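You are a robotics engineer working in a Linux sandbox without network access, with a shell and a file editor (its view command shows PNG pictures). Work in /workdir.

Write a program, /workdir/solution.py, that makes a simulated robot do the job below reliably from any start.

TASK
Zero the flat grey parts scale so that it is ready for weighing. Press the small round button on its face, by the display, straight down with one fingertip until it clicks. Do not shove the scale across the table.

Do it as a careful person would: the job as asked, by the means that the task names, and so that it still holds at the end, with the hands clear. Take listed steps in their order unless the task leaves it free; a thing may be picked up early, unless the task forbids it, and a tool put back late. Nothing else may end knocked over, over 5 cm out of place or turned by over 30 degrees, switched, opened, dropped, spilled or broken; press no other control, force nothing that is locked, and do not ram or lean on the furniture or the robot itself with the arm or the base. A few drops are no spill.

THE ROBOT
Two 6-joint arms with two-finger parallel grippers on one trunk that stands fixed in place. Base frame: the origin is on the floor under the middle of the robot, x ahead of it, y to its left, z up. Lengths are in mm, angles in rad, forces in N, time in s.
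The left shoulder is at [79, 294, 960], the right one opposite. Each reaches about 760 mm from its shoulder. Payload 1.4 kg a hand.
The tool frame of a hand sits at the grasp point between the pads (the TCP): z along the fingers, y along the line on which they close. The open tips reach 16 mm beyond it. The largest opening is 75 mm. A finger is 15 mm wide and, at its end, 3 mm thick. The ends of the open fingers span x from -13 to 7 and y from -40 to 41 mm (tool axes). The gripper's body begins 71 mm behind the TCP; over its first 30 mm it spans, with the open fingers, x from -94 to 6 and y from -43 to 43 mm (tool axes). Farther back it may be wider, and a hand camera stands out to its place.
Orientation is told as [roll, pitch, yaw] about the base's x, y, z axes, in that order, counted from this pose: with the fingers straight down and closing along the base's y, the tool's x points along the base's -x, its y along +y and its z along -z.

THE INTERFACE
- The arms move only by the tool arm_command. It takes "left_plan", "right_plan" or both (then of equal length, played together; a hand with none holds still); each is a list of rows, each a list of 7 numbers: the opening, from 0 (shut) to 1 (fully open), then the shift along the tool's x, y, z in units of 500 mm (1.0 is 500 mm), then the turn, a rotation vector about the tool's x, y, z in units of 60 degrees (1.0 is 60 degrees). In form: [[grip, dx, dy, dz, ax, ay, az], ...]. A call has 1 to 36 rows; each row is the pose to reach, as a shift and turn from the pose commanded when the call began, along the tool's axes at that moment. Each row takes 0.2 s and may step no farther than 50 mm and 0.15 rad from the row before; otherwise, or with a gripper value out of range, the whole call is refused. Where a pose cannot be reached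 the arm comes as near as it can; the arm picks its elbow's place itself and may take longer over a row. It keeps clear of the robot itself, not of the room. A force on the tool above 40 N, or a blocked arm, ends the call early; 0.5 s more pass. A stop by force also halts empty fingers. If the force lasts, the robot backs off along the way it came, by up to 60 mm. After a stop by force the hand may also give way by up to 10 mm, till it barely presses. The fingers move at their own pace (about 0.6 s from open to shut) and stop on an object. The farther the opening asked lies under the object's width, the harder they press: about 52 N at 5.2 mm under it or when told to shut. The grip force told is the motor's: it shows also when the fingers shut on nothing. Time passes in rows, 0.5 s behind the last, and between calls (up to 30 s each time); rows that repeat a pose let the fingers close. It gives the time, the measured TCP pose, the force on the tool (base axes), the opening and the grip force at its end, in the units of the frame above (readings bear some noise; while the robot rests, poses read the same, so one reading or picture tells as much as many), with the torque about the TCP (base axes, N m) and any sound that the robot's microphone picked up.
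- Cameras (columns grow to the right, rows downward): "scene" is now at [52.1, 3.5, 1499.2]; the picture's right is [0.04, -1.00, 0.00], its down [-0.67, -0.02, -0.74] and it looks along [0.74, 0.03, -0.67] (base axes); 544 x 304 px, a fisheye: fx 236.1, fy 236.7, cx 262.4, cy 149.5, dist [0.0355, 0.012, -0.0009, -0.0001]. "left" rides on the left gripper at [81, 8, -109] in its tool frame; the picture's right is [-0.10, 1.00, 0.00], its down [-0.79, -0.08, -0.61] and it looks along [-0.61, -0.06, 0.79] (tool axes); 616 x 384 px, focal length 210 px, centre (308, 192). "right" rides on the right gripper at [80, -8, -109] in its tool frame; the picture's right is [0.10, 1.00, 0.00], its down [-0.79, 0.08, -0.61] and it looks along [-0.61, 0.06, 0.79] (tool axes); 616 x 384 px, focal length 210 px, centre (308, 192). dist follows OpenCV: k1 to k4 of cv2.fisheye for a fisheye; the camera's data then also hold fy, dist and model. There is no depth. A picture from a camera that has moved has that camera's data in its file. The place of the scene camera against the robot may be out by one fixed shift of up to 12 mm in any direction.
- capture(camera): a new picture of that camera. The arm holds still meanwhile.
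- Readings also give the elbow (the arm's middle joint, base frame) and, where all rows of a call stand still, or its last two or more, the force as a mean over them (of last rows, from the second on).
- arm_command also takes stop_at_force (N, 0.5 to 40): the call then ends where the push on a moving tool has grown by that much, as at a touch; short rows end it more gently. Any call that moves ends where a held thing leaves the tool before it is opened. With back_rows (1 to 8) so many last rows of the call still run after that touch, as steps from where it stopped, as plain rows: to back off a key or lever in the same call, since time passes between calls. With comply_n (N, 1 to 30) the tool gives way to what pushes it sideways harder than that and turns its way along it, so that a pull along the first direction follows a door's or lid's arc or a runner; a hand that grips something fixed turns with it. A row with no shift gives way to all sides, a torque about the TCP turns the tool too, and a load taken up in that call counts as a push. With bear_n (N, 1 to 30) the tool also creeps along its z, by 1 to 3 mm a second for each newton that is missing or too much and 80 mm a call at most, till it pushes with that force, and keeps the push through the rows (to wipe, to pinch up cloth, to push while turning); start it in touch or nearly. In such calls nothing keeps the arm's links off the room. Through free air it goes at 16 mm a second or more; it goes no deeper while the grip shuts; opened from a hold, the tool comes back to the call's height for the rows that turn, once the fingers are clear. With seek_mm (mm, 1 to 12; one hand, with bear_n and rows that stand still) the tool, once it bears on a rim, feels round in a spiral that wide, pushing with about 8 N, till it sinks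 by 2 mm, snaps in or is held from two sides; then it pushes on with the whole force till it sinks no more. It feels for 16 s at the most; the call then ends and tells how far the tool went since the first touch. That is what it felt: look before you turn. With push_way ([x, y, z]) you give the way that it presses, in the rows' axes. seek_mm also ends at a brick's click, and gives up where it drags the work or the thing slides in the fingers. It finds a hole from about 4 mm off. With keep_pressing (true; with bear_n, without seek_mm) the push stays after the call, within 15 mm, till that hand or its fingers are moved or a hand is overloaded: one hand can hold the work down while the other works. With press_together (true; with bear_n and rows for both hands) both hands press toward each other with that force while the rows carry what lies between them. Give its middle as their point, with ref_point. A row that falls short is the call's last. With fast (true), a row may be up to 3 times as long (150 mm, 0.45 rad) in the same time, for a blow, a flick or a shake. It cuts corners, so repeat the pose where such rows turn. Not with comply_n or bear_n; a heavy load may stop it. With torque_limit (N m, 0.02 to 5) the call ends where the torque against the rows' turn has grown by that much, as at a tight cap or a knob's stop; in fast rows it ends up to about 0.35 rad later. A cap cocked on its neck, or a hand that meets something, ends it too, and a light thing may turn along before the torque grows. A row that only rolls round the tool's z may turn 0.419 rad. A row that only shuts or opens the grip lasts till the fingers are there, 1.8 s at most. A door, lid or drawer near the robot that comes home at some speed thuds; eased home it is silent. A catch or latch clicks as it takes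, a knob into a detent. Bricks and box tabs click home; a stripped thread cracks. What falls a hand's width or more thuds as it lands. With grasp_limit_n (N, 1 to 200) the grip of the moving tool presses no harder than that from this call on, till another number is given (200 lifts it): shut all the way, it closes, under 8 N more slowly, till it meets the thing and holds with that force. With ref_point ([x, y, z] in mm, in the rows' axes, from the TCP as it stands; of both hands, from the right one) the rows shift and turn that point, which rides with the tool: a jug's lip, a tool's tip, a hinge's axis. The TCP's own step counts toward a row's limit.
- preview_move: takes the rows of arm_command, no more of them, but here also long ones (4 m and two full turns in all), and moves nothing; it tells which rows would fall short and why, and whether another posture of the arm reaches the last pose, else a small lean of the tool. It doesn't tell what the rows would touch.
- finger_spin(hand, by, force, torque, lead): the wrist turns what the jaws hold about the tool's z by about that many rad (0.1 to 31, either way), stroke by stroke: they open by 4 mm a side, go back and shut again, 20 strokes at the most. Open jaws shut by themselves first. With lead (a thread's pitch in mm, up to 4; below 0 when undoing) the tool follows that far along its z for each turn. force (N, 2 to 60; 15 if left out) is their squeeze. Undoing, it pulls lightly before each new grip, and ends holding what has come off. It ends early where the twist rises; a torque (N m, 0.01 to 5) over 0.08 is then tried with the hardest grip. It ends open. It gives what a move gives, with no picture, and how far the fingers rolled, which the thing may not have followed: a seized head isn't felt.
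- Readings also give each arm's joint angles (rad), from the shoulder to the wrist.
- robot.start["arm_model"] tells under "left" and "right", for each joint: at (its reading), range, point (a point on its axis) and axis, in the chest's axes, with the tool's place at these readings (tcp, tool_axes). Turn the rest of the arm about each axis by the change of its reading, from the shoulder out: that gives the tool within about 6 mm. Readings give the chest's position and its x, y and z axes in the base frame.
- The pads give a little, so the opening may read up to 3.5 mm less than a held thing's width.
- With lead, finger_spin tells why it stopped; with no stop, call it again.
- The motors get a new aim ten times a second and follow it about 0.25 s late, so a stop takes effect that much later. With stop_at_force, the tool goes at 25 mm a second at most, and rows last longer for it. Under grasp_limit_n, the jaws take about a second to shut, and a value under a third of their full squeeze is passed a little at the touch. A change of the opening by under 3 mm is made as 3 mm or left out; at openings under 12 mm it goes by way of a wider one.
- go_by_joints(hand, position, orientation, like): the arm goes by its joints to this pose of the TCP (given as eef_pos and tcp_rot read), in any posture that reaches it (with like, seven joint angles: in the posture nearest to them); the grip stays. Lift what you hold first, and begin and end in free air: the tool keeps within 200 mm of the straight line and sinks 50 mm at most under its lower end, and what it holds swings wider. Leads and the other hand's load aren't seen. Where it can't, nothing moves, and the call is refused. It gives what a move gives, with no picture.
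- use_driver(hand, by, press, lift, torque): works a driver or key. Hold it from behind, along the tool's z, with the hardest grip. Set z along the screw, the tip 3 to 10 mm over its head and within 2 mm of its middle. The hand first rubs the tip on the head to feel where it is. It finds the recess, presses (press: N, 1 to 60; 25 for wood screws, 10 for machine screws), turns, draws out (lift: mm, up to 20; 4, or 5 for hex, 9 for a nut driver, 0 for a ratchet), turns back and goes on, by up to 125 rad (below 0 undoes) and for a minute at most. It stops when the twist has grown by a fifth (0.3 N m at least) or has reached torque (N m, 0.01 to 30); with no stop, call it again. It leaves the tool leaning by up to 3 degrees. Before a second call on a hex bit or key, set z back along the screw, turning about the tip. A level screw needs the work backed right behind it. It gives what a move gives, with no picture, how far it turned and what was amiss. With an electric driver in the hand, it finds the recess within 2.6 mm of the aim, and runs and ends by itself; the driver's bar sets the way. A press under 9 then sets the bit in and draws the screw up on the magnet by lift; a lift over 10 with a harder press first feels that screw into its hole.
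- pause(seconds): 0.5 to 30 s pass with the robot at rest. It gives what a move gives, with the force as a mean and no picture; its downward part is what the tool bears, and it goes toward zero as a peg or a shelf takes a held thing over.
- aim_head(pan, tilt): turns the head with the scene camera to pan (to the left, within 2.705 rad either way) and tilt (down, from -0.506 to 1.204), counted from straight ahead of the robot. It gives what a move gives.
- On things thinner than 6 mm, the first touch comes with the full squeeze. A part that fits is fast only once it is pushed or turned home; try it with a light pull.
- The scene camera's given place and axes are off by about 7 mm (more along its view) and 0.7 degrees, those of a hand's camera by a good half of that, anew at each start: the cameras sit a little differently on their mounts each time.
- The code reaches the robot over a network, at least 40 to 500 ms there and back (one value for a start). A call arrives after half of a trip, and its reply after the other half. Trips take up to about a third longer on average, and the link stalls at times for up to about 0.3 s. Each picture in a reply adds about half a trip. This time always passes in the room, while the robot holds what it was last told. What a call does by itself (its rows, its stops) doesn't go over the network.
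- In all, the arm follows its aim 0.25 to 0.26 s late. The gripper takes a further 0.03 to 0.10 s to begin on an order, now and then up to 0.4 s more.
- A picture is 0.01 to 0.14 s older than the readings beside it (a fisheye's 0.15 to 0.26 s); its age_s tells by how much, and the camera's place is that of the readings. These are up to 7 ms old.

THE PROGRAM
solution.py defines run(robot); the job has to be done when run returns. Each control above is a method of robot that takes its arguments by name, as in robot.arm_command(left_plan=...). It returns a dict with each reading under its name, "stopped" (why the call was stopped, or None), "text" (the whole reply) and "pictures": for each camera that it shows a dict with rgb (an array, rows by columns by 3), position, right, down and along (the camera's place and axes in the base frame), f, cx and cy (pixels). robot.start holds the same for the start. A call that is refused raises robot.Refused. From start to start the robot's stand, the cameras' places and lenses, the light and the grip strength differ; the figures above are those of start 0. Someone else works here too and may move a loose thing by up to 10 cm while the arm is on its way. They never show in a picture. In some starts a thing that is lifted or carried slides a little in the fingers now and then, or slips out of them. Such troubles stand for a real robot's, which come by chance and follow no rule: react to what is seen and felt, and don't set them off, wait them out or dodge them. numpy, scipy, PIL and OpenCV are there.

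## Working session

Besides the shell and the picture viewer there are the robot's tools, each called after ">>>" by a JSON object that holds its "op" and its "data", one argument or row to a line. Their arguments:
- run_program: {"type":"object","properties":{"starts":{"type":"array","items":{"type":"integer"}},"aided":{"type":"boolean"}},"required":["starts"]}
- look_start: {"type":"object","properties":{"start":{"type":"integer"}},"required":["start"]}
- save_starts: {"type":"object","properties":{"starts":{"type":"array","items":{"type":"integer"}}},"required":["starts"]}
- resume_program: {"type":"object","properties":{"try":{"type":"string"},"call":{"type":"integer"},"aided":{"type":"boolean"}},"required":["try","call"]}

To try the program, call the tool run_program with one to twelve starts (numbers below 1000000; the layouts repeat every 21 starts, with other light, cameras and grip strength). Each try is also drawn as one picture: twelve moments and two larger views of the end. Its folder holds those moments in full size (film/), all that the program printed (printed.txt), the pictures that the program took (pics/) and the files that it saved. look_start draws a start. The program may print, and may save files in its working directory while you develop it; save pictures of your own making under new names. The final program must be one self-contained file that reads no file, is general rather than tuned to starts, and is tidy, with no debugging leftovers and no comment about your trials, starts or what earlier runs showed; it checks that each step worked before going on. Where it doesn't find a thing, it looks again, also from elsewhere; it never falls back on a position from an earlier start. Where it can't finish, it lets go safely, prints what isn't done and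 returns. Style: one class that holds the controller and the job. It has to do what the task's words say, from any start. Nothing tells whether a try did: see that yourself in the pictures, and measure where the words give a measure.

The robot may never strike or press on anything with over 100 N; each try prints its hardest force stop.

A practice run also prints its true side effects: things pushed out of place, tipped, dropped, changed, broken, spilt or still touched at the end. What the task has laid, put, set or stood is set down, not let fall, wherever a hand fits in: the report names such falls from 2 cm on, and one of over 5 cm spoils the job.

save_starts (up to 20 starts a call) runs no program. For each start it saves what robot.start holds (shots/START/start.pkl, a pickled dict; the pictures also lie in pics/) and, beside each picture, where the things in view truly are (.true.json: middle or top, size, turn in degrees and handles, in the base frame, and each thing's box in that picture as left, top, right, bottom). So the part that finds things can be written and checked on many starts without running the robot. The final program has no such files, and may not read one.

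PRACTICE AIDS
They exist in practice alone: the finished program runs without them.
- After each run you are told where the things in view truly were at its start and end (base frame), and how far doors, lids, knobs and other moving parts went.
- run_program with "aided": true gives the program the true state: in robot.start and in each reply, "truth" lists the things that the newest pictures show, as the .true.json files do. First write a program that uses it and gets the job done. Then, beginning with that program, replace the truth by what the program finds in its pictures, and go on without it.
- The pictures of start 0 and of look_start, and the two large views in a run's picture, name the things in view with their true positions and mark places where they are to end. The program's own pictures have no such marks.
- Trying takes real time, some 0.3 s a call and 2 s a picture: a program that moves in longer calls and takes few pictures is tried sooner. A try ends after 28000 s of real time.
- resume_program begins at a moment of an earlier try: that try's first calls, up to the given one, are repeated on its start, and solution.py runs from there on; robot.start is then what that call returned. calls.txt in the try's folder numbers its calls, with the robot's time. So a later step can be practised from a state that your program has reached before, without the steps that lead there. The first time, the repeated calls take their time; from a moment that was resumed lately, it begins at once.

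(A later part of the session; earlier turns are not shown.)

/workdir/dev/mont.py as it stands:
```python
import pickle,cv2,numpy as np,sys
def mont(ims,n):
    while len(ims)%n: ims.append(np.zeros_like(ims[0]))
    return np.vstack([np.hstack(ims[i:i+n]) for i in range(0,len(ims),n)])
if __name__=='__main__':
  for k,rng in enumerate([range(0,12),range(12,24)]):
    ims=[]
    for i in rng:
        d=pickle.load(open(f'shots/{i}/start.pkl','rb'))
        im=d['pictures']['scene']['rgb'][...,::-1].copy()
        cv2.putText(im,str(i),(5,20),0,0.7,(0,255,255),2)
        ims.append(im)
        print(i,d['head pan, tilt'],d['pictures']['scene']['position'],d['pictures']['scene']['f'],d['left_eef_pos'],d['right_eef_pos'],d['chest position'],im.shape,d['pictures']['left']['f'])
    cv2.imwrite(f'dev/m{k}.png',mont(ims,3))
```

View /workdir/dev/m0.png

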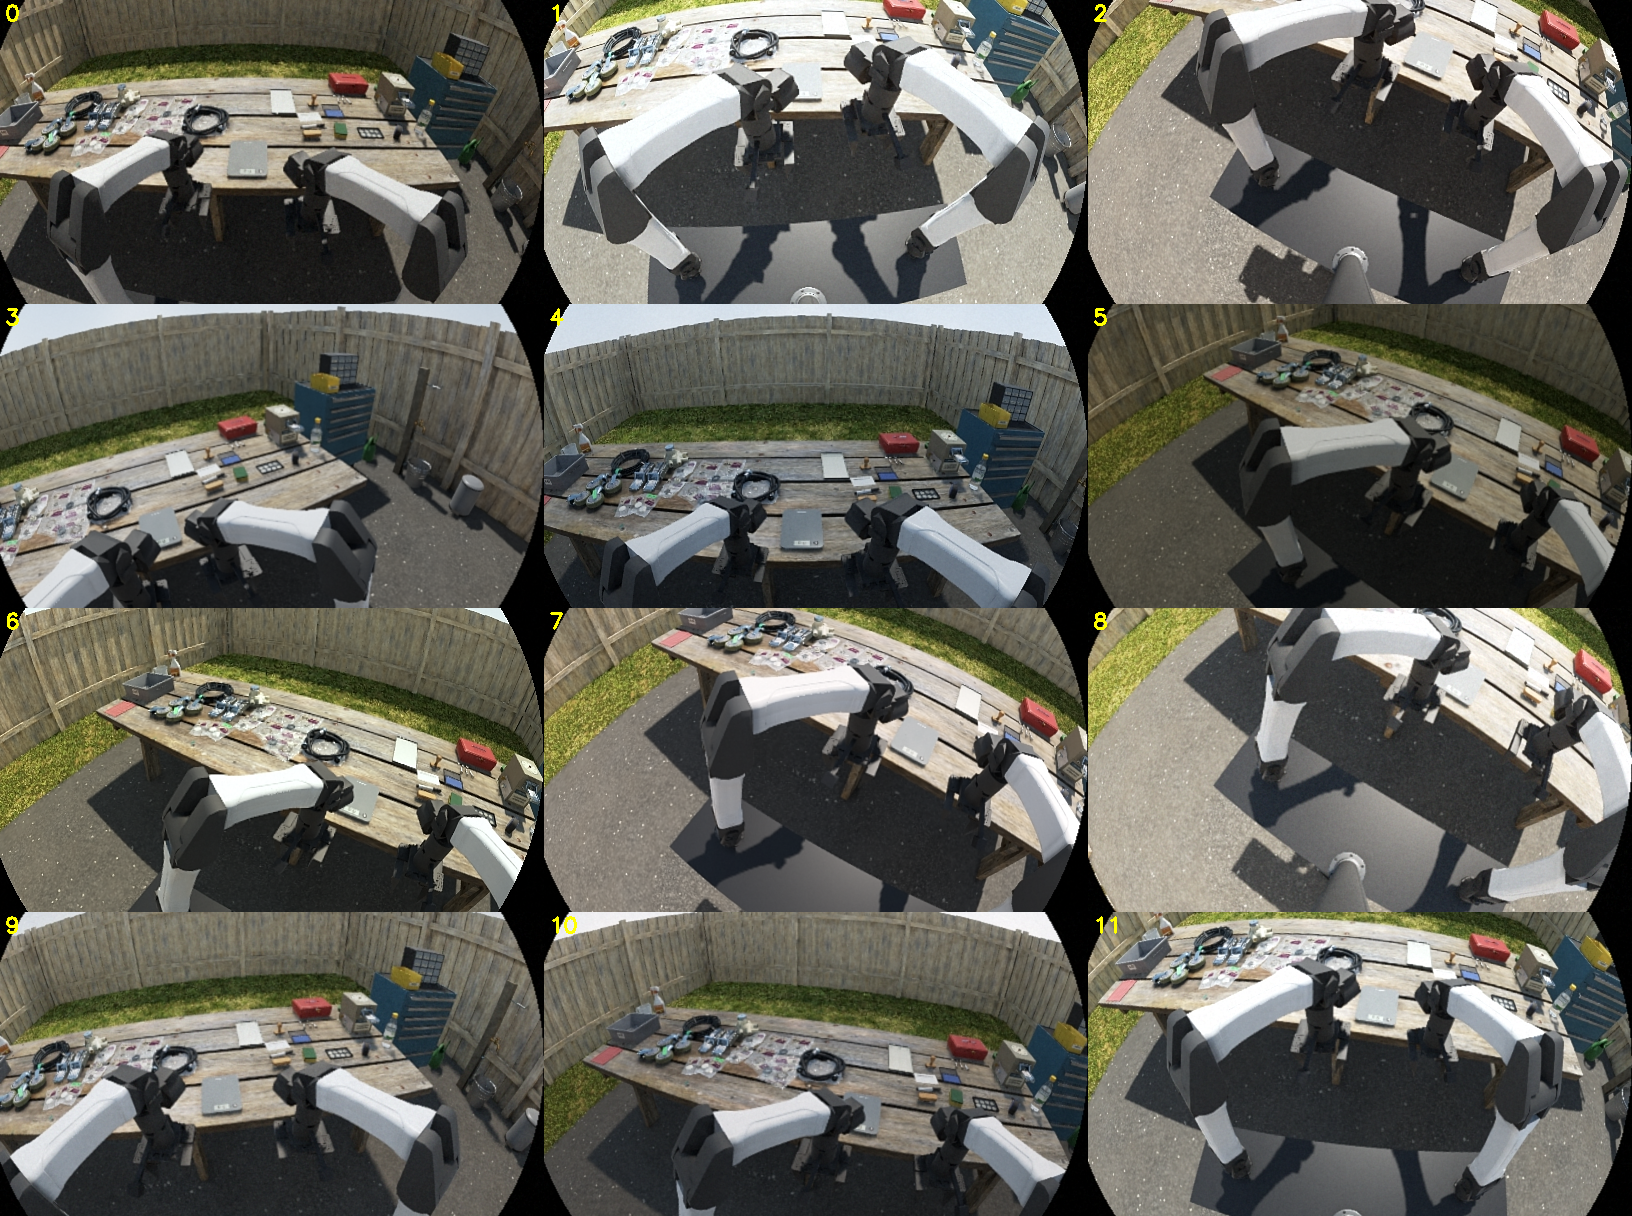

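View /workdir/dev/m1.png

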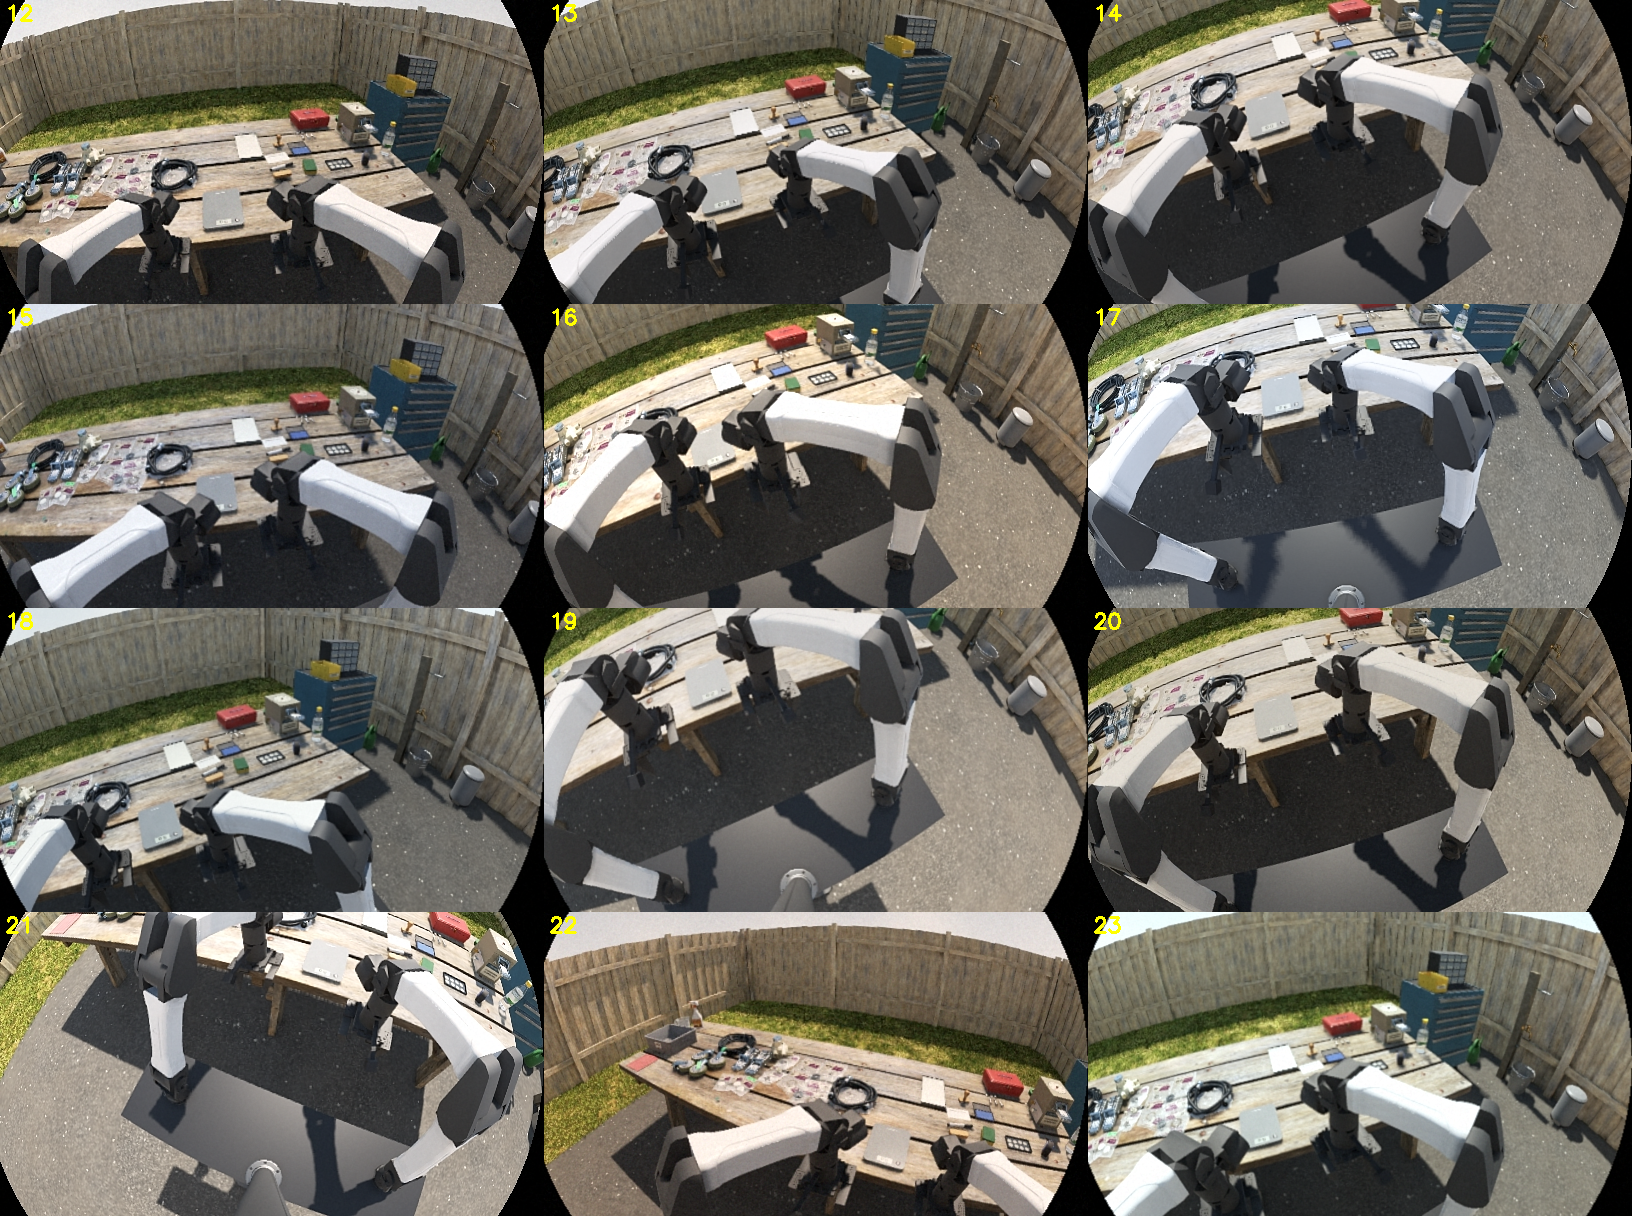

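```bash
cd /workdir; cat > dev/kin.py <<'E'
import pickle,json,numpy as np
from scipy.spatial.transform import Rotation as Ro
from scipy.optimize import least_squares
class Arm:
    def __init__(s,m,chest):
        s.at=np.array(m['at']);s.rng=np.array(m['range']);s.pt=np.array(m['point'])+chest;s.ax=np.array(m['axis'])
        s.tcp=np.array(m['tcp'])+chest;s.R=np.array(m['tool_axes']).T
        s.free=[i for i in range(7) if s.rng[i,1]>s.rng[i,0]]
    def fk(s,q):
        p=s.tcp.copy();R=s.R.copy()
        for i in s.free[::-1]:
            r=Ro.from_rotvec(s.ax[i]/np.linalg.norm(s.ax[i])*(q[i]-s.at[i])).as_matrix()
            p=s.pt[i]+r@(p-s.pt[i]);R=r@R
        return p,R
    def ik(s,p,R,q0=None):
        q=(s.at if q0 is None else q0).copy()
        def f(x):
            q[s.free]=x;a,b=s.fk(q)
            return np.r_[a-p,300*Ro.from_matrix(b@R.T).as_rotvec()]
        r=least_squares(f,q[s.free],bounds=s.rng[s.free].T)
        q[s.free]=r.x
        return q,np.linalg.norm(r.fun)
R0=np.diag([-1.,1,-1])
def ori(head,lean,roll):
    return Ro.from_euler('z',head).as_matrix()@Ro.from_euler('y',-lean).as_matrix()@R0@Ro.from_euler('z',roll).as_matrix()
if __name__=='__main__':
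    d=pickle.load(open('shots/0/start.pkl','rb'))
    A=Arm(d['arm_model']['right'],np.array(d['chest position']))
    for i in range(40):
        t=json.load(open(f'shots/{i}/pics/000_scene.true.json'))['things']
        s=t[-1];c=np.array(s['centre']);y=np.radians(s['yaw'])
        Rz=Ro.from_euler('z',y).as_matrix()
        b=c+Rz@[54.5,-86,11]
        loc=Rz.T@(np.array(t[0]['handles'][0])-c) if len(t)>1 else None
        print(i,c,s['yaw'],b.round(),np.hypot(b[0]-60,300-abs(b[1])).round(),None if loc is None else loc.round(1))
    for b in ([714,0,787],[680,-50,780]):
      b=np.array(b,float)
      h=np.arctan2(b[1]+300,b[0]-60)
      for dh in (-30,-15,0,15,30):
       for roll in (-130,-110,-90,90,110,130):
        for lean in range(20,80,3):
            R=ori(h+np.radians(dh),np.radians(lean),np.radians(roll))
            q,e=A.ik(b-R[:,2]*16,R)
            if e<1 and q[3]<2.75:
                print(b,dh,roll,lean,q.round(2),'cam',(R@[80,-8,-125]).round());break
E
python dev/kin.py
```

```text
0 [790.  75. 771.] -87.0 [707.  16. 782.] 707.0 None
1 [760. -45. 778.] -94.0 [670. -93. 789.] 644.0 None
2 [775.  31. 772.] -92.0 [687. -20. 783.] 687.0 [ 56.  -85.1  11. ]
3 [800.  55. 776.] -90.0 [714.   0. 787.] 719.0 None
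4 [741.  -1. 776.] -90.0 [655. -56. 787.] 643.0 None
5 [769.  88. 760.] -88.0 [685.  31. 771.] 681.0 None
6 [786. -26. 778.] -95.0 [696. -73. 789.] 675.0 None
7 [765. -47. 763.] -94.0 [675. -95. 774.] 649.0 [ 55.2 -86.4  11. ]
8 [749. -27. 765.] -94.0 [659. -75. 776.] 640.0 None
9 [783. 114. 770.] -85.0 [702.  52. 781.] 688.0 None
10 [775.   1. 770.] -90.0 [689. -54. 781.] 676.0 [ 54. -86.  12.]
11 [779. -38. 768.] -95.0 [689. -85. 779.] 664.0 [ 55.7 -85.5  12. ]
12 [774.  83. 768.] -85.0 [693.  21. 779.] 692.0 None
13 [751.  55. 760.] -91.0 [664.   2. 771.] 674.0 [ 54.5 -86.1  11. ]
14 [758.   1. 775.] -93.0 [669. -49. 786.] 659.0 [ 54.6 -86.3  12. ]
15 [771.  -6. 771.] -94.0 [681. -54. 782.] 668.0 None
16 [729. 111. 768.] -84.0 [649.  48. 779.] 641.0 [ 54.3 -86.1  11. ]
17 [746. 116. 765.] -87.0 [663.  57. 776.] 650.0 None
18 [759. 128. 770.] -85.0 [678.  66. 781.] 661.0 [ 54.7 -86.1  11. ]
19 [751.  32. 775.] -92.0 [663. -19. 786.] 665.0 [ 55.  -85.1  12. ]
20 [761.  84. 770.] -88.0 [677.  27. 781.] 675.0 None
21 [790.  75. 771.] -87.0 [707.  16. 782.] 707.0 [ 54.6 -86.   12. ]
22 [760. -45. 761.] -94.0 [670. -93. 772.] 644.0 [ 54.2 -86.4  12. ]
23 [775.  31. 759.] -92.0 [687. -20. 770.] 687.0 None
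24 [800.  55. 772.] -90.0 [714.   0. 783.] 719.0 [ 56. -86.  12.]
25 [741.  -1. 764.] -90.0 [655. -56. 775.] 643.0 None
26 [769.  88. 772.] -88.0 [685.  31. 783.] 681.0 None
27 [786. -26. 767.] -95.0 [696. -73. 778.] 675.0 None
28 [765. -47. 766.] -94.0 [675. -95. 777.] 649.0 [ 55.2 -86.4  12. ]
29 [749. -27. 759.] -94.0 [659. -75. 770.] 640.0 None
30 [783. 114. 777.] -85.0 [702.  52. 788.] 688.0 [ 55.8 -85.2  11. ]
31 [775.   1. 760.] -90.0 [689. -54. 771.] 676.0 [ 54. -86.  12.]
32 [779. -38. 760.] -95.0 [689. -85. 771.] 664.0 [ 55.7 -85.5  12. ]
33 [774.  83. 773.] -85.0 [693.  21. 784.] 692.0 None
34 [751.  55. 763.] -91.0 [664.   2. 774.] 674.0 [ 54.5 -86.1  12. ]
35 [758.   1. 772.] -93.0 [669. -49. 783.] 659.0 None
36 [771.  -6. 774.] -94.0 [681. -54. 785.] 668.0 [ 54.2 -86.4  11. ]
37 [729. 111. 779.] -84.0 [649.  48. 790.] 641.0 None
38 [746. 116. 776.] -87.0 [663.  57. 787.] 650.0 None
39 [759. 128. 774.] -85.0 [678.  66. 785.] 661.0 [ 54.7 -86.1  12. ]
[714.   0. 787.] -30 -130 68 [ 0.63  1.76  0.    0.24  0.07  2.23 -1.95] cam [-99. -47. 100.]
[714.   0. 787.] -30 90 47 [0.48 1.45 0.   0.45 0.5  1.98 1.98] cam [-89.  89.  79.]
[714.   0. 787.] -15 -130 47 [ 0.55  1.5   0.    0.45  0.41  1.85 -2.  ] cam [-42. -64. 127.]
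[714.   0. 787.] -15 -110 50 [ 0.56  1.6   0.    0.24  0.46  1.87 -1.66] cam [-60. -84. 107.]
[714.   0. 787.] -15 -90 56 [ 0.57  1.49  0.    0.51  0.2   1.9  -1.34] cam [-84. -95.  77.]
[714.   0. 787.] -15 90 44 [0.41 1.5  0.   0.35 0.55 1.74 1.75] cam [-105.   63.   84.]
[714.   0. 787.] -15 110 59 [ 0.43  1.27  0.    1.09 -0.23  1.8   2.06] cam [-109.   61.   81.]
[714.   0. 787.] 0 -110 44 [ 0.5   1.45  0.    0.49  0.44  1.62 -1.87] cam [-26. -92. 114.]
[714.   0. 787.] 0 -90 47 [ 0.5   1.47  0.    0.43  0.42  1.63 -1.52] cam [ -45. -109.   91.]
[714.   0. 787.] 0 90 47 [0.36 1.47 0.   0.43 0.42 1.52 1.52] cam [-121.   32.   79.]
[714.   0. 787.] 0 110 44 [0.36 1.45 0.   0.49 0.44 1.52 1.87] cam [-98.  41. 104.]
[714.   0. 787.] 15 -110 59 [ 0.43  1.27  0.    1.09 -0.23  1.34 -2.06] cam [ -22. -113.   94.]
[714.   0. 787.] 15 -90 44 [ 0.45  1.5   0.    0.35  0.55  1.4  -1.75] cam [ -11. -113.   95.]
[714.   0. 787.] 15 90 56 [0.29 1.49 0.   0.51 0.2  1.24 1.34] cam [-134.   -7.   63.]
[714.   0. 787.] 15 110 50 [0.3  1.6  0.   0.24 0.46 1.27 1.66] cam [-114.    7.   96.]
[714.   0. 787.] 15 130 47 [0.31 1.5  0.   0.45 0.41 1.29 2.  ] cam [-89.  13. 118.]
[714.   0. 787.] 30 -90 47 [ 0.38  1.45  0.    0.45  0.5   1.16 -1.99] cam [  15. -116.   91.]
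[714.   0. 787.] 30 130 68 [0.23 1.76 0.   0.24 0.07 0.91 1.95] cam [-111.  -42.   89.]
[680. -50. 780.] -30 -130 41 [ 0.56  1.43  0.    0.52  0.6   2.01 -1.7 ] cam [-46. -50. 132.]
[680. -50. 780.] -30 -110 44 [ 0.56  1.53  0.    0.32  0.66  2.04 -1.37] cam [-71. -63. 114.]
[680. -50. 780.] -30 -90 50 [ 0.57  1.44  0.    0.55  0.42  2.09 -1.07] cam [-101.  -67.   86.]
[680. -50. 780.] -30 90 32 [0.4  1.34 0.   0.56 0.75 1.85 2.04] cam [-61.  89. 102.]
[680. -50. 780.] -15 -130 32 [ 0.5   1.35  0.    0.6   0.66  1.77 -1.95] cam [-11. -58. 137.]
[680. -50. 780.] -15 -110 35 [ 0.51  1.39  0.    0.53  0.65  1.79 -1.6 ] cam [-34. -77. 122.]
[680. -50. 780.] -15 -90 38 [ 0.51  1.42  0.    0.46  0.64  1.8  -1.26] cam [-60. -88. 103.]
[680. -50. 780.] -15 90 32 [0.35 1.31 0.   0.62 0.67 1.69 1.77] cam [-82.  71. 102.]
[680. -50. 780.] -15 110 59 [ 0.39  1.11  0.    1.48 -0.46  1.8   2.06] cam [-106.   66.   81.]
[680. -50. 780.] 0 -110 29 [ 0.46  1.41  0.    0.42  0.8   1.61 -1.86] cam [ -1. -78. 126.]
[680. -50. 780.] 0 -90 32 [ 0.46  1.46  0.    0.31  0.81  1.61 -1.51] cam [-25. -96. 110.]
[680. -50. 780.] 0 90 32 [0.31 1.46 0.   0.31 0.81 1.53 1.51] cam [-98.  47. 102.]
[680. -50. 780.] 0 110 29 [0.31 1.41 0.   0.42 0.8  1.54 1.86] cam [-69.  56. 119.]
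[680. -50. 780.] 15 -110 59 [ 0.38  1.11  0.    1.48 -0.46  1.34 -2.06] cam [ -28. -112.   94.]
[680. -50. 780.] 15 -90 32 [ 0.41  1.31  0.    0.62  0.67  1.45 -1.77] cam [   1. -100.  110.]
[680. -50. 780.] 15 90 38 [0.26 1.42 0.   0.46 0.64 1.34 1.26] cam [-115.   14.   94.]
[680. -50. 780.] 15 110 35 [0.26 1.39 0.   0.53 0.65 1.35 1.6 ] cam [-91.  29. 114.]
[680. -50. 780.] 15 130 32 [0.27 1.35 0.   0.6  0.67 1.38 1.95] cam [-62.  36. 130.]
[680. -50. 780.] 30 -90 32 [ 0.37  1.34  0.    0.56  0.75  1.29 -2.04] cam [ 26. -96. 110.]
[680. -50. 780.] 30 90 50 [0.2  1.44 0.   0.55 0.42 1.05 1.07] cam [-125.  -30.   74.]
[680. -50. 780.] 30 110 44 [0.2  1.53 0.   0.31 0.66 1.1  1.37] cam [-106.   -9.  104.]
[680. -50. 780.] 30 130 41 [0.21 1.43 0.   0.52 0.6  1.14 1.7 ] cam [-82.   3. 124.]
```

```bash
cd /workdir; cat > dev/base.py <<'E'
import pickle,numpy as np,cv2
from scipy.spatial.transform import Rotation as Ro
R0=np.diag([-1.,1,-1])
def ori(head,lean,roll):
    return Ro.from_euler('z',head).as_matrix()@Ro.from_euler('y',-lean).as_matrix()@R0@Ro.from_euler('z',roll).as_matrix()
class C:
    def __init__(s,robot):
        s.r=robot;s.last=robot.start;s.log=[('start',robot.start)]
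        s.cmd={h:s.pose(h) for h in('left','right')};s.grip={'left':1,'right':1}
    def pose(s,h):
        return np.array(s.last[h+'_eef_pos']),Ro.from_euler('xyz',s.last[h+'_tcp_rot']).as_matrix()@R0
    def rec(s,n,r):
        s.log.append((n,r))
        if 'left_eef_pos' in r: s.last=r
        return r
    def rows(s,h,p,R,n=None,step=40,astep=.13):
        p0,Ra=s.cmd[h];d=Ra.T@(p-p0);w=Ro.from_matrix(Ra.T@R).as_rotvec()
        n=n or int(max(1,np.ceil(np.linalg.norm(d)/step),np.ceil(np.linalg.norm(w)/astep)))
        return [[s.grip[h],*(d*k/n/500),*(w*k/n/np.radians(60))] for k in range(1,n+1)]
    def move(s,h,p,R,grip=None,n=None,step=40,**kw):
        if grip is not None:s.grip[h]=grip
        p=np.array(p,float)
        rows=[[float(v) for v in r] for r in s.rows(h,p,R,n,step)]
        r=s.rec('move',s.r.arm_command(**{h+'_plan':rows},**kw));s.cmd[h]=(p,R)
        a,b=s.pose(h)
        print(h,'t',r['clock'],'cmd',p.round(1),'err',(a-p).round(1),np.degrees(Ro.from_matrix(b@R.T).as_rotvec()).round(1),'F',r[h+'_wrist_force'],'q',r[h+'_joint angles'],r['stopped'],list(r['pictures']),{k:v for k,v in r.items() if 'sound' in k or 'hear' in k})
        return r
    def save(s): pickle.dump(s.log,open('log.pkl','wb'))
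E
cat dev/base.py > solution.py; cat >> solution.py <<'E'
def run(robot):
    c=C(robot);print(robot.start['truth'])
    s=[t for t in robot.start['truth'] if t['name']=='parts scale'][0] if isinstance(robot.start['truth'],list) else None
    b=np.array(s['centre'])+Ro.from_euler('z',s['yaw'],degrees=True).apply([55,-86,11.5])
    r=c.rec('aim',robot.aim_head(pan=0,tilt=0.8));print(r['text'],r.keys(),r['pictures'].keys())
    r=c.move('left',[300,300,980],R0);print(r['text'],r.keys())
    c.move('right',[300,-300,980],R0)
    r=c.rec('cap',robot.capture(camera='scene'));print(r['text'],r.keys())
    h=np.arctan2(b[1]+300,b[0]-60)
    R=ori(h,np.radians(45),np.radians(105))
    u=np.array([np.cos(h),np.sin(h),0])
    c.move('right',b-u*60+[0,0,150],R)
    c.rec('cap',robot.capture(camera='right'))
    c.move('right',b-u*20+[0,0,80],R)
    c.rec('cap',robot.capture(camera='right'))
    c.move('right',b-R[:,2]*16+[0,0,35],R,grip=0,n=5)
    c.rec('cap',robot.capture(camera='right'))
    hl=np.arctan2(b[1]-300,b[0]-60);ul=np.array([np.cos(hl),np.sin(hl),0])
    Rl=ori(hl,np.radians(55),np.radians(90))
    c.move('left',b+[-10,70,70],Rl)
    c.rec('cap',robot.capture(camera='left'))
    c.rec('cap',robot.capture(camera='scene'))
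    c.save()
E
```

```text
(no output)
```

>>> {"op": "run_program", "data": {
  "starts": [4],
  "aided": true
}}

```text
start 4: the program ran to its end; ended at 16 s after 13 calls; force stops 0; side effects: none; picture: runs/003_start4/film.png
truly, at the start (base frame, mm): parts scale middle [741.0, -1.0, 776.0], turned -90.0 degrees
truly, at the end (base frame, mm): parts scale tare button middle [654.0, -55.0, 786.0], slid to -0.0 (shut 0.0, open 2.0); parts scale middle [741.0, -1.0, 776.0], turned -90.0 degrees; parts brush middle [899.0, -312.0, 784.0], turned -85.0 degrees; marker pen middle [979.0, -332.0, 776.0], turned -78.0 degrees; empty plastic bag middle [993.0, 221.0, 778.0], turned -90.0 degrees
truly, parts that move: parts scale tare button slides from 0 (shut) to 2 (open) mm: -0 at the start, -0 to -0 on the way, -0 at the end
_elbow', 'right_eef_pos', 'right_tcp_rot', 'right_wrist_force', 'right_ft_torque', 'right_gripper_width', 'right_grasp_force', 'right_joint angles', 'right_elbow', 'chest position', 'chest axes', 'head pan, tilt', 'truth', 'pictures']) dict_keys([])
left t 2.7 cmd [300. 300. 980.] err [-0.8 -1.  -0.7] [ 0.3 -0.3  0.2] F [4.4, -0.8, 1.7] q [0.005, 0.038, 0.0, 1.789, 1.309, 1.576, 0.01] None [] {}
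clock: 2.7
left_eef_pos: [299.2, 299.0, 979.3]
left_tcp_rot: [0.005, -0.006, 0.004]
left_wrist_force: [4.4, -0.8, 1.7]
left_ft_torque: [0.05, -0.05, 0.06]
left_gripper_width: 74.9
left_grasp_force: 0.1
left_joint angles: [0.005, 0.038, 0.0, 1.789, 1.309, 1.576, 0.01]
left_elbow: [89.9, 300.2, 1224.1]
right_eef_pos: [292.2, -160.5, 1010.9]
right_tcp_rot: [0.005, 0.004, -0.002]
right_wrist_force: [0.7, -0.1, -0.4]
right_ft_torque: [-0.01, -0.02, -0.03]
right_gripper_width: 74.9
right_grasp_force: 0.0
right_joint angles: [0.464, 0.148, 0.0, 1.543, 1.45, 1.566, 0.466]
right_elbow: [113.1, -274.1, 1221.0]
left joints allow a turn about the tool's z of: [2.094, -2.094]
chest position: [-0.1, -0.0, 960.0]
chest axes: [[1.0, 0.0, 0.0], [0.0, 1.0, 0.0], [0.0, 0.0, 1.0]]
head pan, tilt: [0.0, 0.799] dict_keys(['stopped', 'text', 'clock', 'left_eef_pos', 'left_tcp_rot', 'left_wrist_force', 'left_ft_torque', 'left_gripper_width', 'left_grasp_force', 'left_joint angles', 'left_elbow', 'right_eef_pos', 'right_tcp_rot', 'right_wrist_force', 'right_ft_torque', 'right_gripper_width', 'right_grasp_force', 'right_joint angles', 'right_elbow', "left joints allow a turn about the tool's z of", 'chest position', 'chest axes', 'head pan, tilt', 'truth', 'pictures'])
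right t 4.1 cmd [ 300. -300.  980.] err [-0.3 -1.9  0.6] [0.  0.3 0. ] F [2.1, 1.0, 1.1] q [-0.007, 0.049, 0.0, 1.775, 1.323, 1.571, -0.007] None [] {}
taken dict_keys(['stopped', 'text', 'taken', 'truth', 'pictures'])
right t 7.5 cmd [599.5 -78.8 937.5] err [-1.6 -3.8  2.7] [-0.1  0.1  0.1] F [-2.2, -1.4, 1.8] q [0.29, 0.581, 0.0, 1.543, 0.236, 1.501, 1.761] None [] {}
right t 8.9 cmd [636.5 -63.6 867.5] err [-1.6 -2.9  3.2] [-0.2  0.2  0.1] F [-2.8, -2.0, 2.2] q [0.298, 0.836, 0.0, 1.398, 0.129, 1.506, 1.766] None [] {}
right t 10.8 cmd [644.5 -60.3 833.8] err [-1.1 -2.4  2.5] [-0.2  0.5  0.2] F [-5.1, -1.5, 1.1] q [0.3, 0.934, 0.0, 1.36, 0.075, 1.506, 1.768] None [] {}
left t 15.2 cmd [645.   14.  857.5] err [-2.8 -3.1 19.1] [-1.3  0.4 -1.4] F [-15.8, 9.7, 7.8] q [0.515, 0.883, 0.0, 1.393, -0.098, 1.518, -1.58] None [] {}
```

```bash
cd /workdir; ls -R runs/003_start4; cat runs/003_start4/calls.txt; head -c 900 runs/003_start4/printed.txt
```

```text
runs/003_start4:
calls.txt
film
film.png
log.pkl
pics
printed.txt
solution.py

runs/003_start4/film:
00_0s.png
01_0s.png
02_4s.png
03_4s.png
04_4s.png
05_11s.png
06_11s.png
07_15s.png
08_15s.png
09_15s.png
10_16s.png
11_16s.png

runs/003_start4/pics:
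000_left.json
000_left.png
000_right.json
000_right.png
000_scene.json
000_scene.png
004_scene.json
004_scene.png
006_right.json
006_right.png
008_right.json
008_right.png
011_right.json
011_right.png
013_left.json
013_left.png
014_scene.json
014_scene.png
1 1.3 s aim_head
2 2.7 s arm_command
3 4.1 s arm_command
4 4.2 s capture
5 7.5 s arm_command
6 7.6 s capture
7 8.9 s arm_command
8 9.1 s capture
9 10.8 s arm_command
10 10.9 s capture
11 15.2 s arm_command
12 15.3 s capture
13 15.5 s capture
[{'name': 'parts scale', 'centre': [741.0, -1.0, 776.0], 'size': [170.0, 220.0, 18.0], 'yaw': -90.0, 'tilt': 0, 'foot_top_z': [767.0, 785.0]}]
clock: 1.3
left_eef_pos: [363.5, 156.8, 949.9]
left_tcp_rot: [0.003, -0.009, 0.0]
left_wrist_force: [0.1, 0.1, 0.1]
left_ft_torque: [-0.01, 0.03, 0.04]
left_gripper_width: 74.9
left_grasp_force: 0.2
left_joint angles: [0.394, 0.398, 0.0, 1.464, 1.272, 1.576, 0.393]
left_elbow: [173.0, 252.8, 1203.1]
right_eef_pos: [292.2, -160.5, 1010.9]
right_tcp_rot: [0.005, 0.004, -0.002]
right_wrist_force: [1.3, -0.3, -0.8]
right_ft_torque: [0.02, 0.01, 0.0]
right_gripper_width: 74.9
right_grasp_force: 0.0
right_joint angles: [0.464, 0.148, 0.0, 1.543, 1.45, 1.566, 0.466]
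right_elbow: [113.1, -274.1, 1221.0]
chest position: [-0.1, -0.0, 960.0]
chest axes: [[1.0, 0.0, 0.0], [0.0, 1.0, 0.0], [0.0, 0.0, 1.0]]
head pan, tilt: [0.0, 0.799] dict_keys(['stopped', 'te
```

View /workdir/runs/003_start4/film.png

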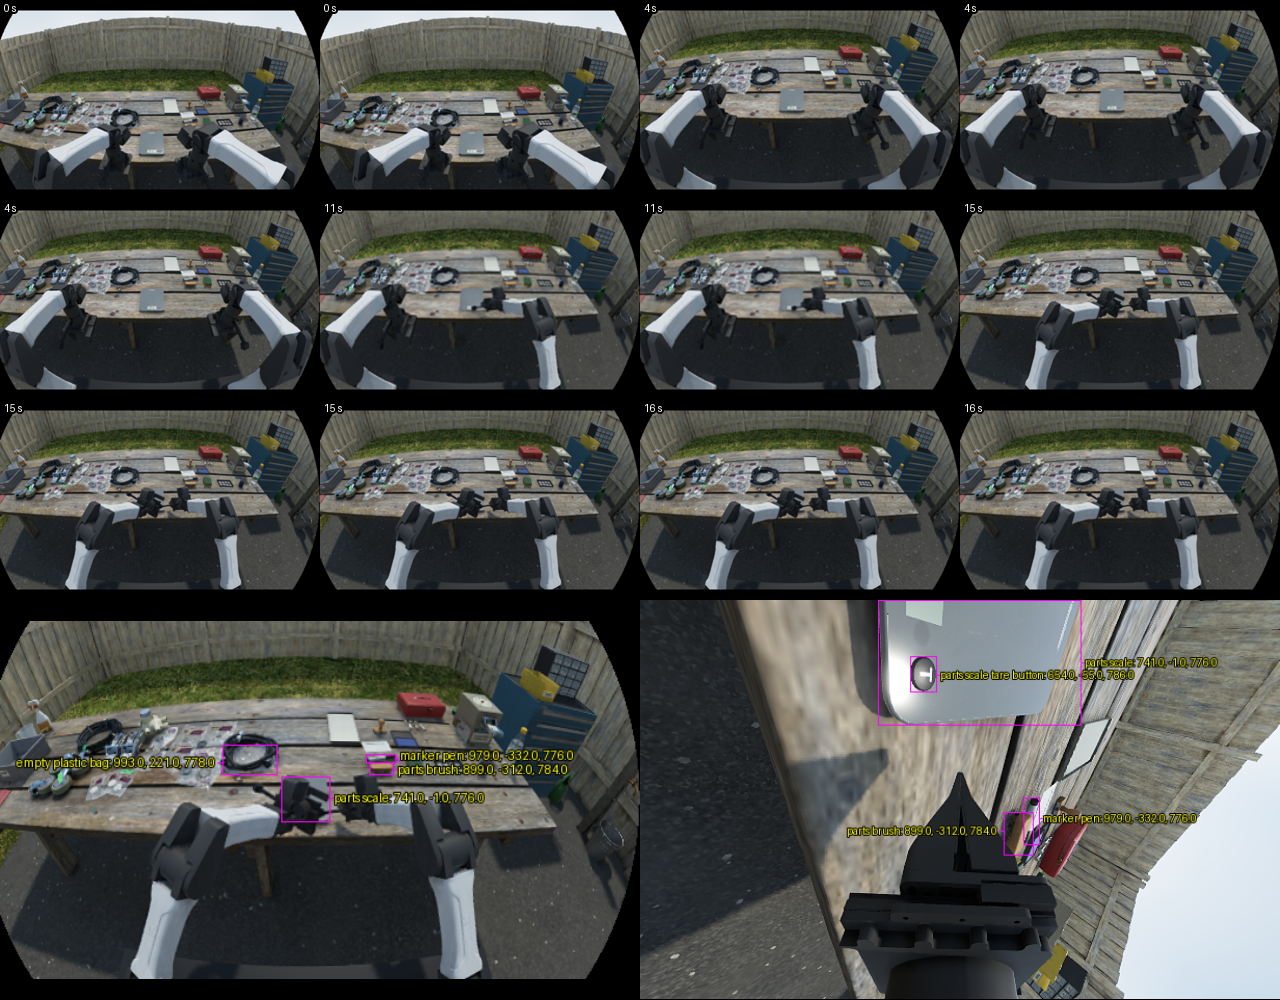

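```bash
cd /workdir; python -c "
import cv2,sys;sys.path.insert(0,'dev')
from mont import mont
d='runs/003_start4/pics/'
cv2.imwrite('dev/v.png',cv2.resize(mont([cv2.imread(d+n+'.png') for n in ['006_right','008_right','011_right','013_left']],2),None,fx=1.4,fy=1.4,interpolation=cv2.INTER_CUBIC))
cv2.imwrite('dev/v2.png',cv2.resize(cv2.imread(d+'004_scene.png')[90:220,160:370],None,fx=5,fy=5,interpolation=cv2.INTER_CUBIC))
"
```

```text
(no output)
```

View /workdir/dev/v.png

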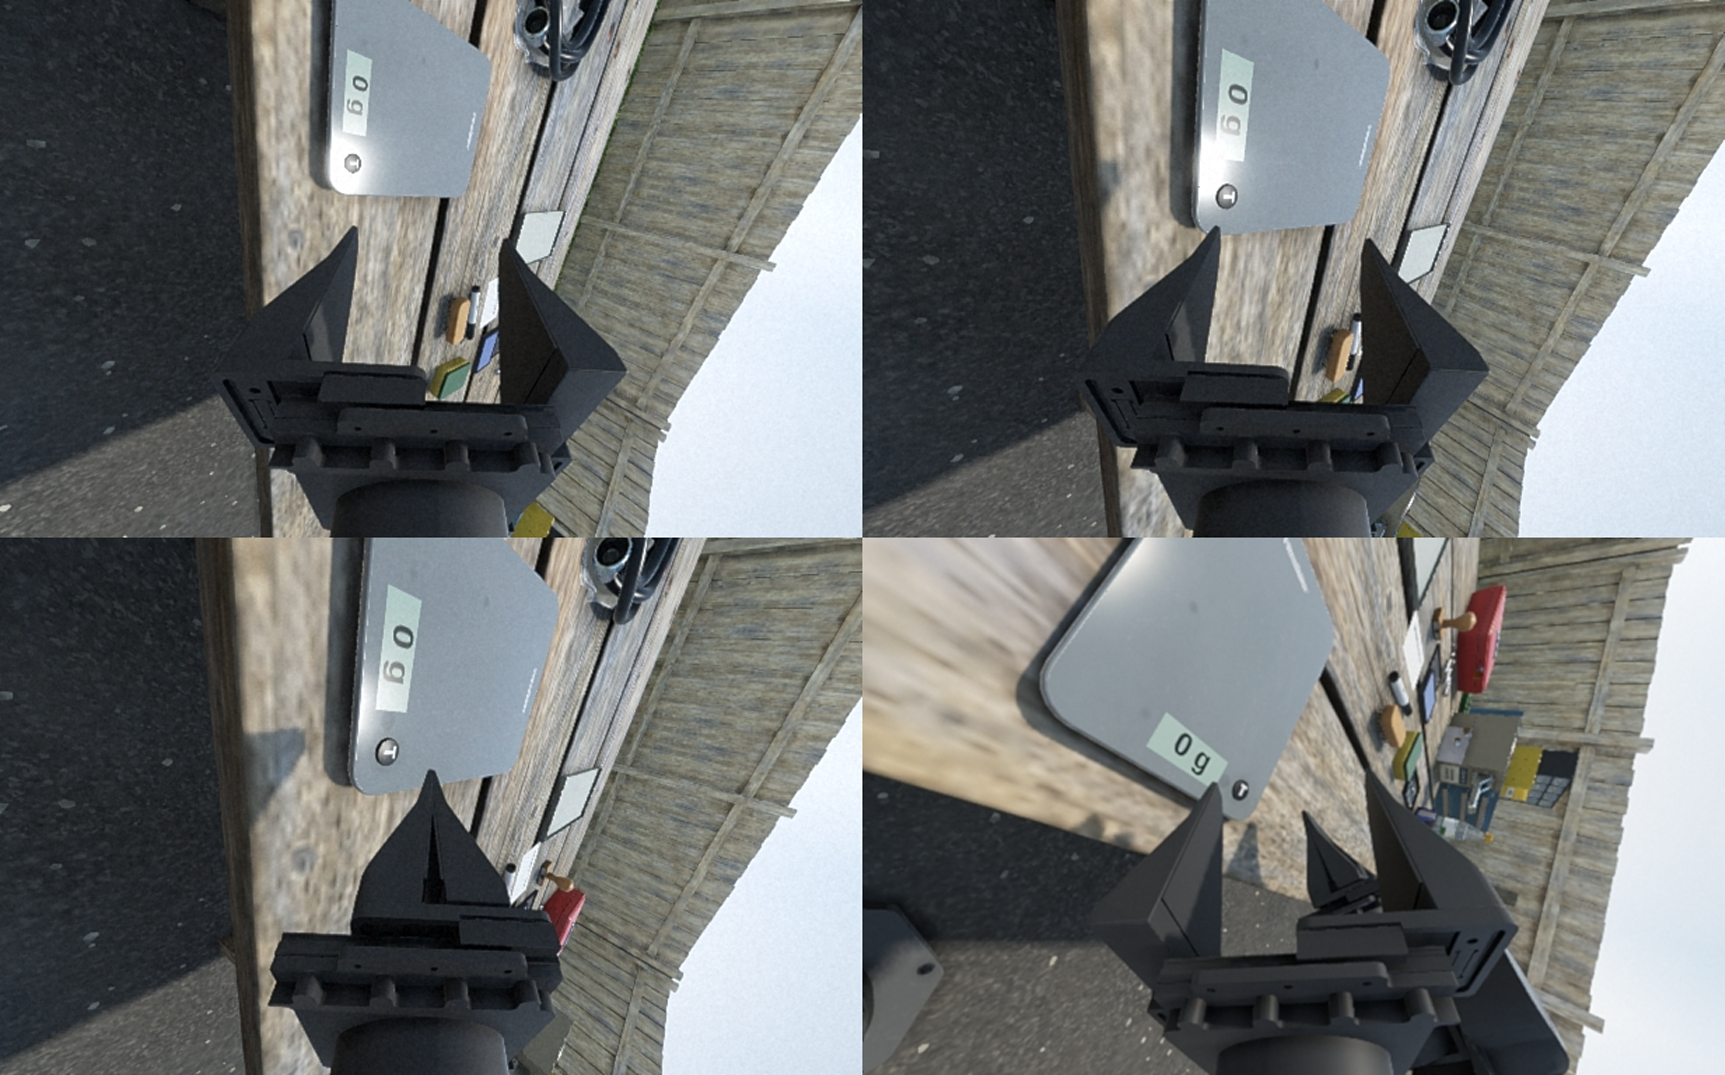

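View /workdir/dev/v2.png

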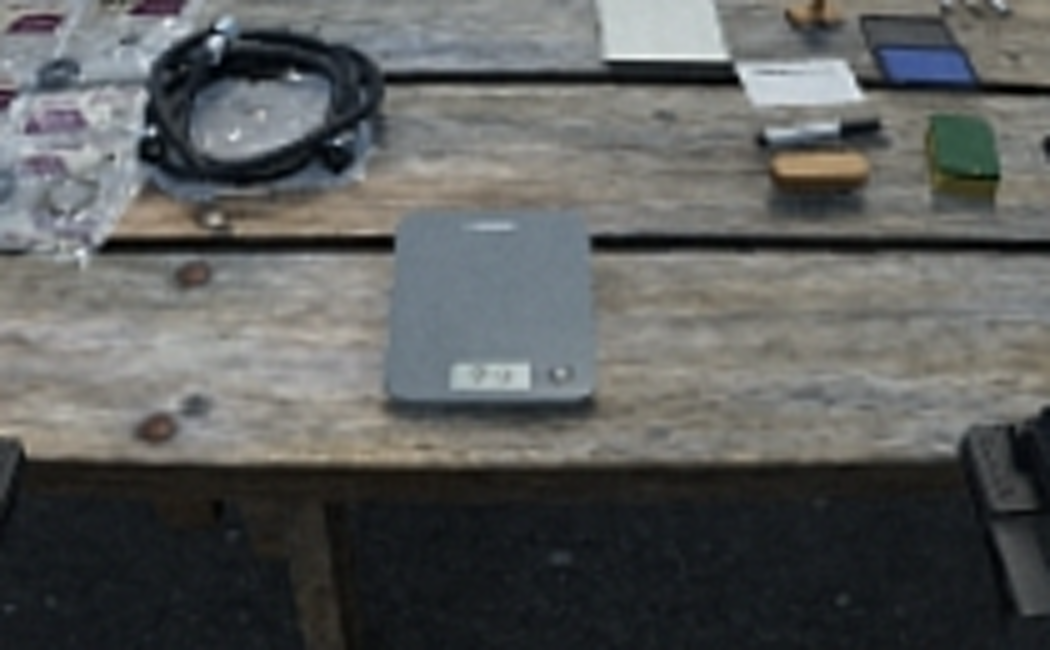

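```bash
cd /workdir; cat > dev/rect.py <<'E'
import pickle,cv2,numpy as np,sys
sys.path.insert(0,'dev')
from mont import mont
from scipy.spatial.transform import Rotation as Ro
log=pickle.load(open('runs/003_start4/log.pkl','rb'))
ims=[]
for n,r in log[1:]:
    for c,p in r['pictures'].items():
        if c=='scene':continue
        s=3
        u,v=np.meshgrid(np.arange(-130*s,130*s)/s,-np.arange(-150*s,150*s)/s)
        P=np.stack([u,v,0*u],-1)@Ro.from_euler('z',-90,degrees=True).as_matrix().T+[741,-1,785]
        Q=(P-p['position'])@np.array([p['right'],p['down'],p['along']]).T
        ims.append(cv2.remap(p['rgb'][...,::-1],(p['cx']+p['f']*Q[...,0]/Q[...,2]).astype('f4'),(p['cy']+p['f']*Q[...,1]/Q[...,2]).astype('f4'),cv2.INTER_CUBIC))
        cv2.rectangle(ims[-1],(45*s,40*s),(215*s,260*s),(0,0,255),1)
        print({k:v for k,v in p.items() if k!='rgb'})
cv2.imwrite('dev/v.png',cv2.resize(mont(ims,4),None,fx=.6,fy=.6,interpolation=cv2.INTER_AREA))
E
python dev/rect.py
```

```text
{'position': array([ 505.9,  -34.4, 1027.1]), 'right': array([0.709 , 0.1155, 0.6957]), 'down': array([-0.186 , -0.921 ,  0.3425]), 'along': array([ 0.6802, -0.3722, -0.6314]), 'f': 210.0, 'cx': 308.0, 'cy': 192.0, 'age_s': 0.034}
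{'position': array([543.6, -18.3, 957.2]), 'right': array([0.71  , 0.1161, 0.6946]), 'down': array([-0.1858, -0.9205,  0.3438]), 'along': array([ 0.6793, -0.3731, -0.6319]), 'f': 210.0, 'cx': 308.0, 'cy': 192.0, 'age_s': 0.026}
{'position': array([552.3, -14.5, 923.2]), 'right': array([0.7136, 0.1183, 0.6905]), 'down': array([-0.1821, -0.9204,  0.3459]), 'along': array([ 0.6765, -0.3725, -0.6353]), 'f': 210.0, 'cx': 308.0, 'cy': 192.0, 'age_s': 0.04}
{'position': array([613.1, 124.4, 944.7]), 'right': array([ 0.4375, -0.3697,  0.8197]), 'down': array([-0.879 , -0.3683,  0.303 ]), 'along': array([ 0.1899, -0.853 , -0.4861]), 'f': 210.0, 'cx': 308.0, 'cy': 192.0, 'age_s': 0.05}
```

View /workdir/dev/v.png

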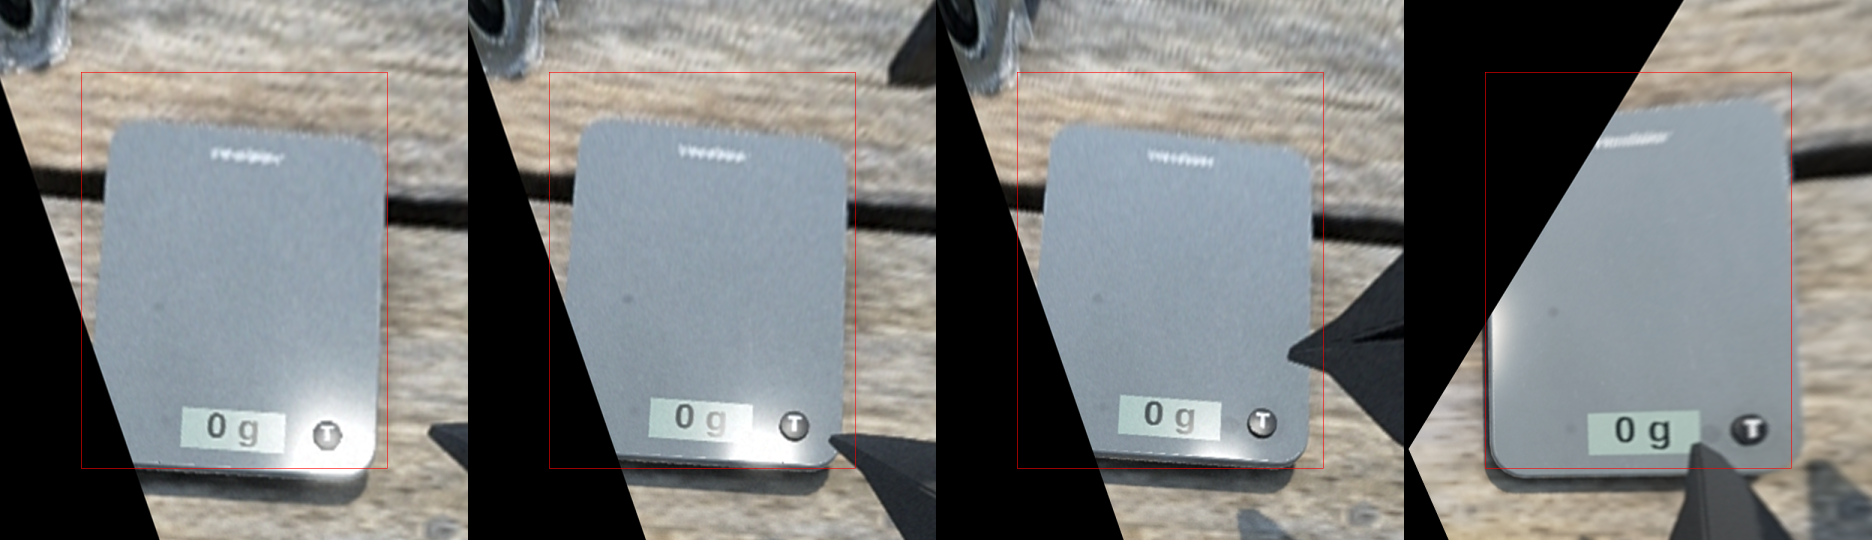

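```bash
cd /workdir; cat dev/base.py > solution.py; cat >> solution.py <<'E'
def run(robot):
    c=C(robot)
    s=[t for t in robot.start['truth'] if t['name']=='parts scale'][0]
    b=np.array(s['centre'])+Ro.from_euler('z',s['yaw'],degrees=True).apply([55,-86,11.5])
    r=c.rec('aim',robot.aim_head(pan=0,tilt=0.8))
    c.move('left',[300,300,980],R0)
    c.move('right',[300,-300,980],R0)
    c.rec('cap',robot.capture(camera='scene'))
    H='left' if b[1]>0 else 'right';y0=300 if H=='left' else -300
    h=np.arctan2(b[1]-y0,b[0]-60);D=np.hypot(b[1]-y0,b[0]-60)
    R=ori(h,np.radians(np.interp(D,[630,720],[30,54])),np.radians(100))
    u=np.array([np.cos(h),np.sin(h),0])
    tip=np.array([5,-14,16])
    c.move(H,b-R@tip-u*30+[0,0,120],R)
    c.rec('cap',robot.capture(camera=H))
    c.move(H,b-R@tip-u*30+[0,0,120],R,grip=.33,n=3)
    c.rec('cap',robot.capture(camera=H))
    c.move(H,b-R@tip+[0,0,40],R,step=20)
    r=c.rec('cap',robot.capture(camera=H));print(r['truth'][:2])
    c.save()
E
sed -i 's/^        print(h,.t.,r\[.clock.\].*$/        if getattr(s,"verbose",0): print(h,"t",r["clock"],"cmd",p.round(1),"err",(a-p).round(1),"F",r[h+"_wrist_force"],"q",r[h+"_joint angles"],r["stopped"])/' solution.py dev/base.py
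```

```text
(no output)
```

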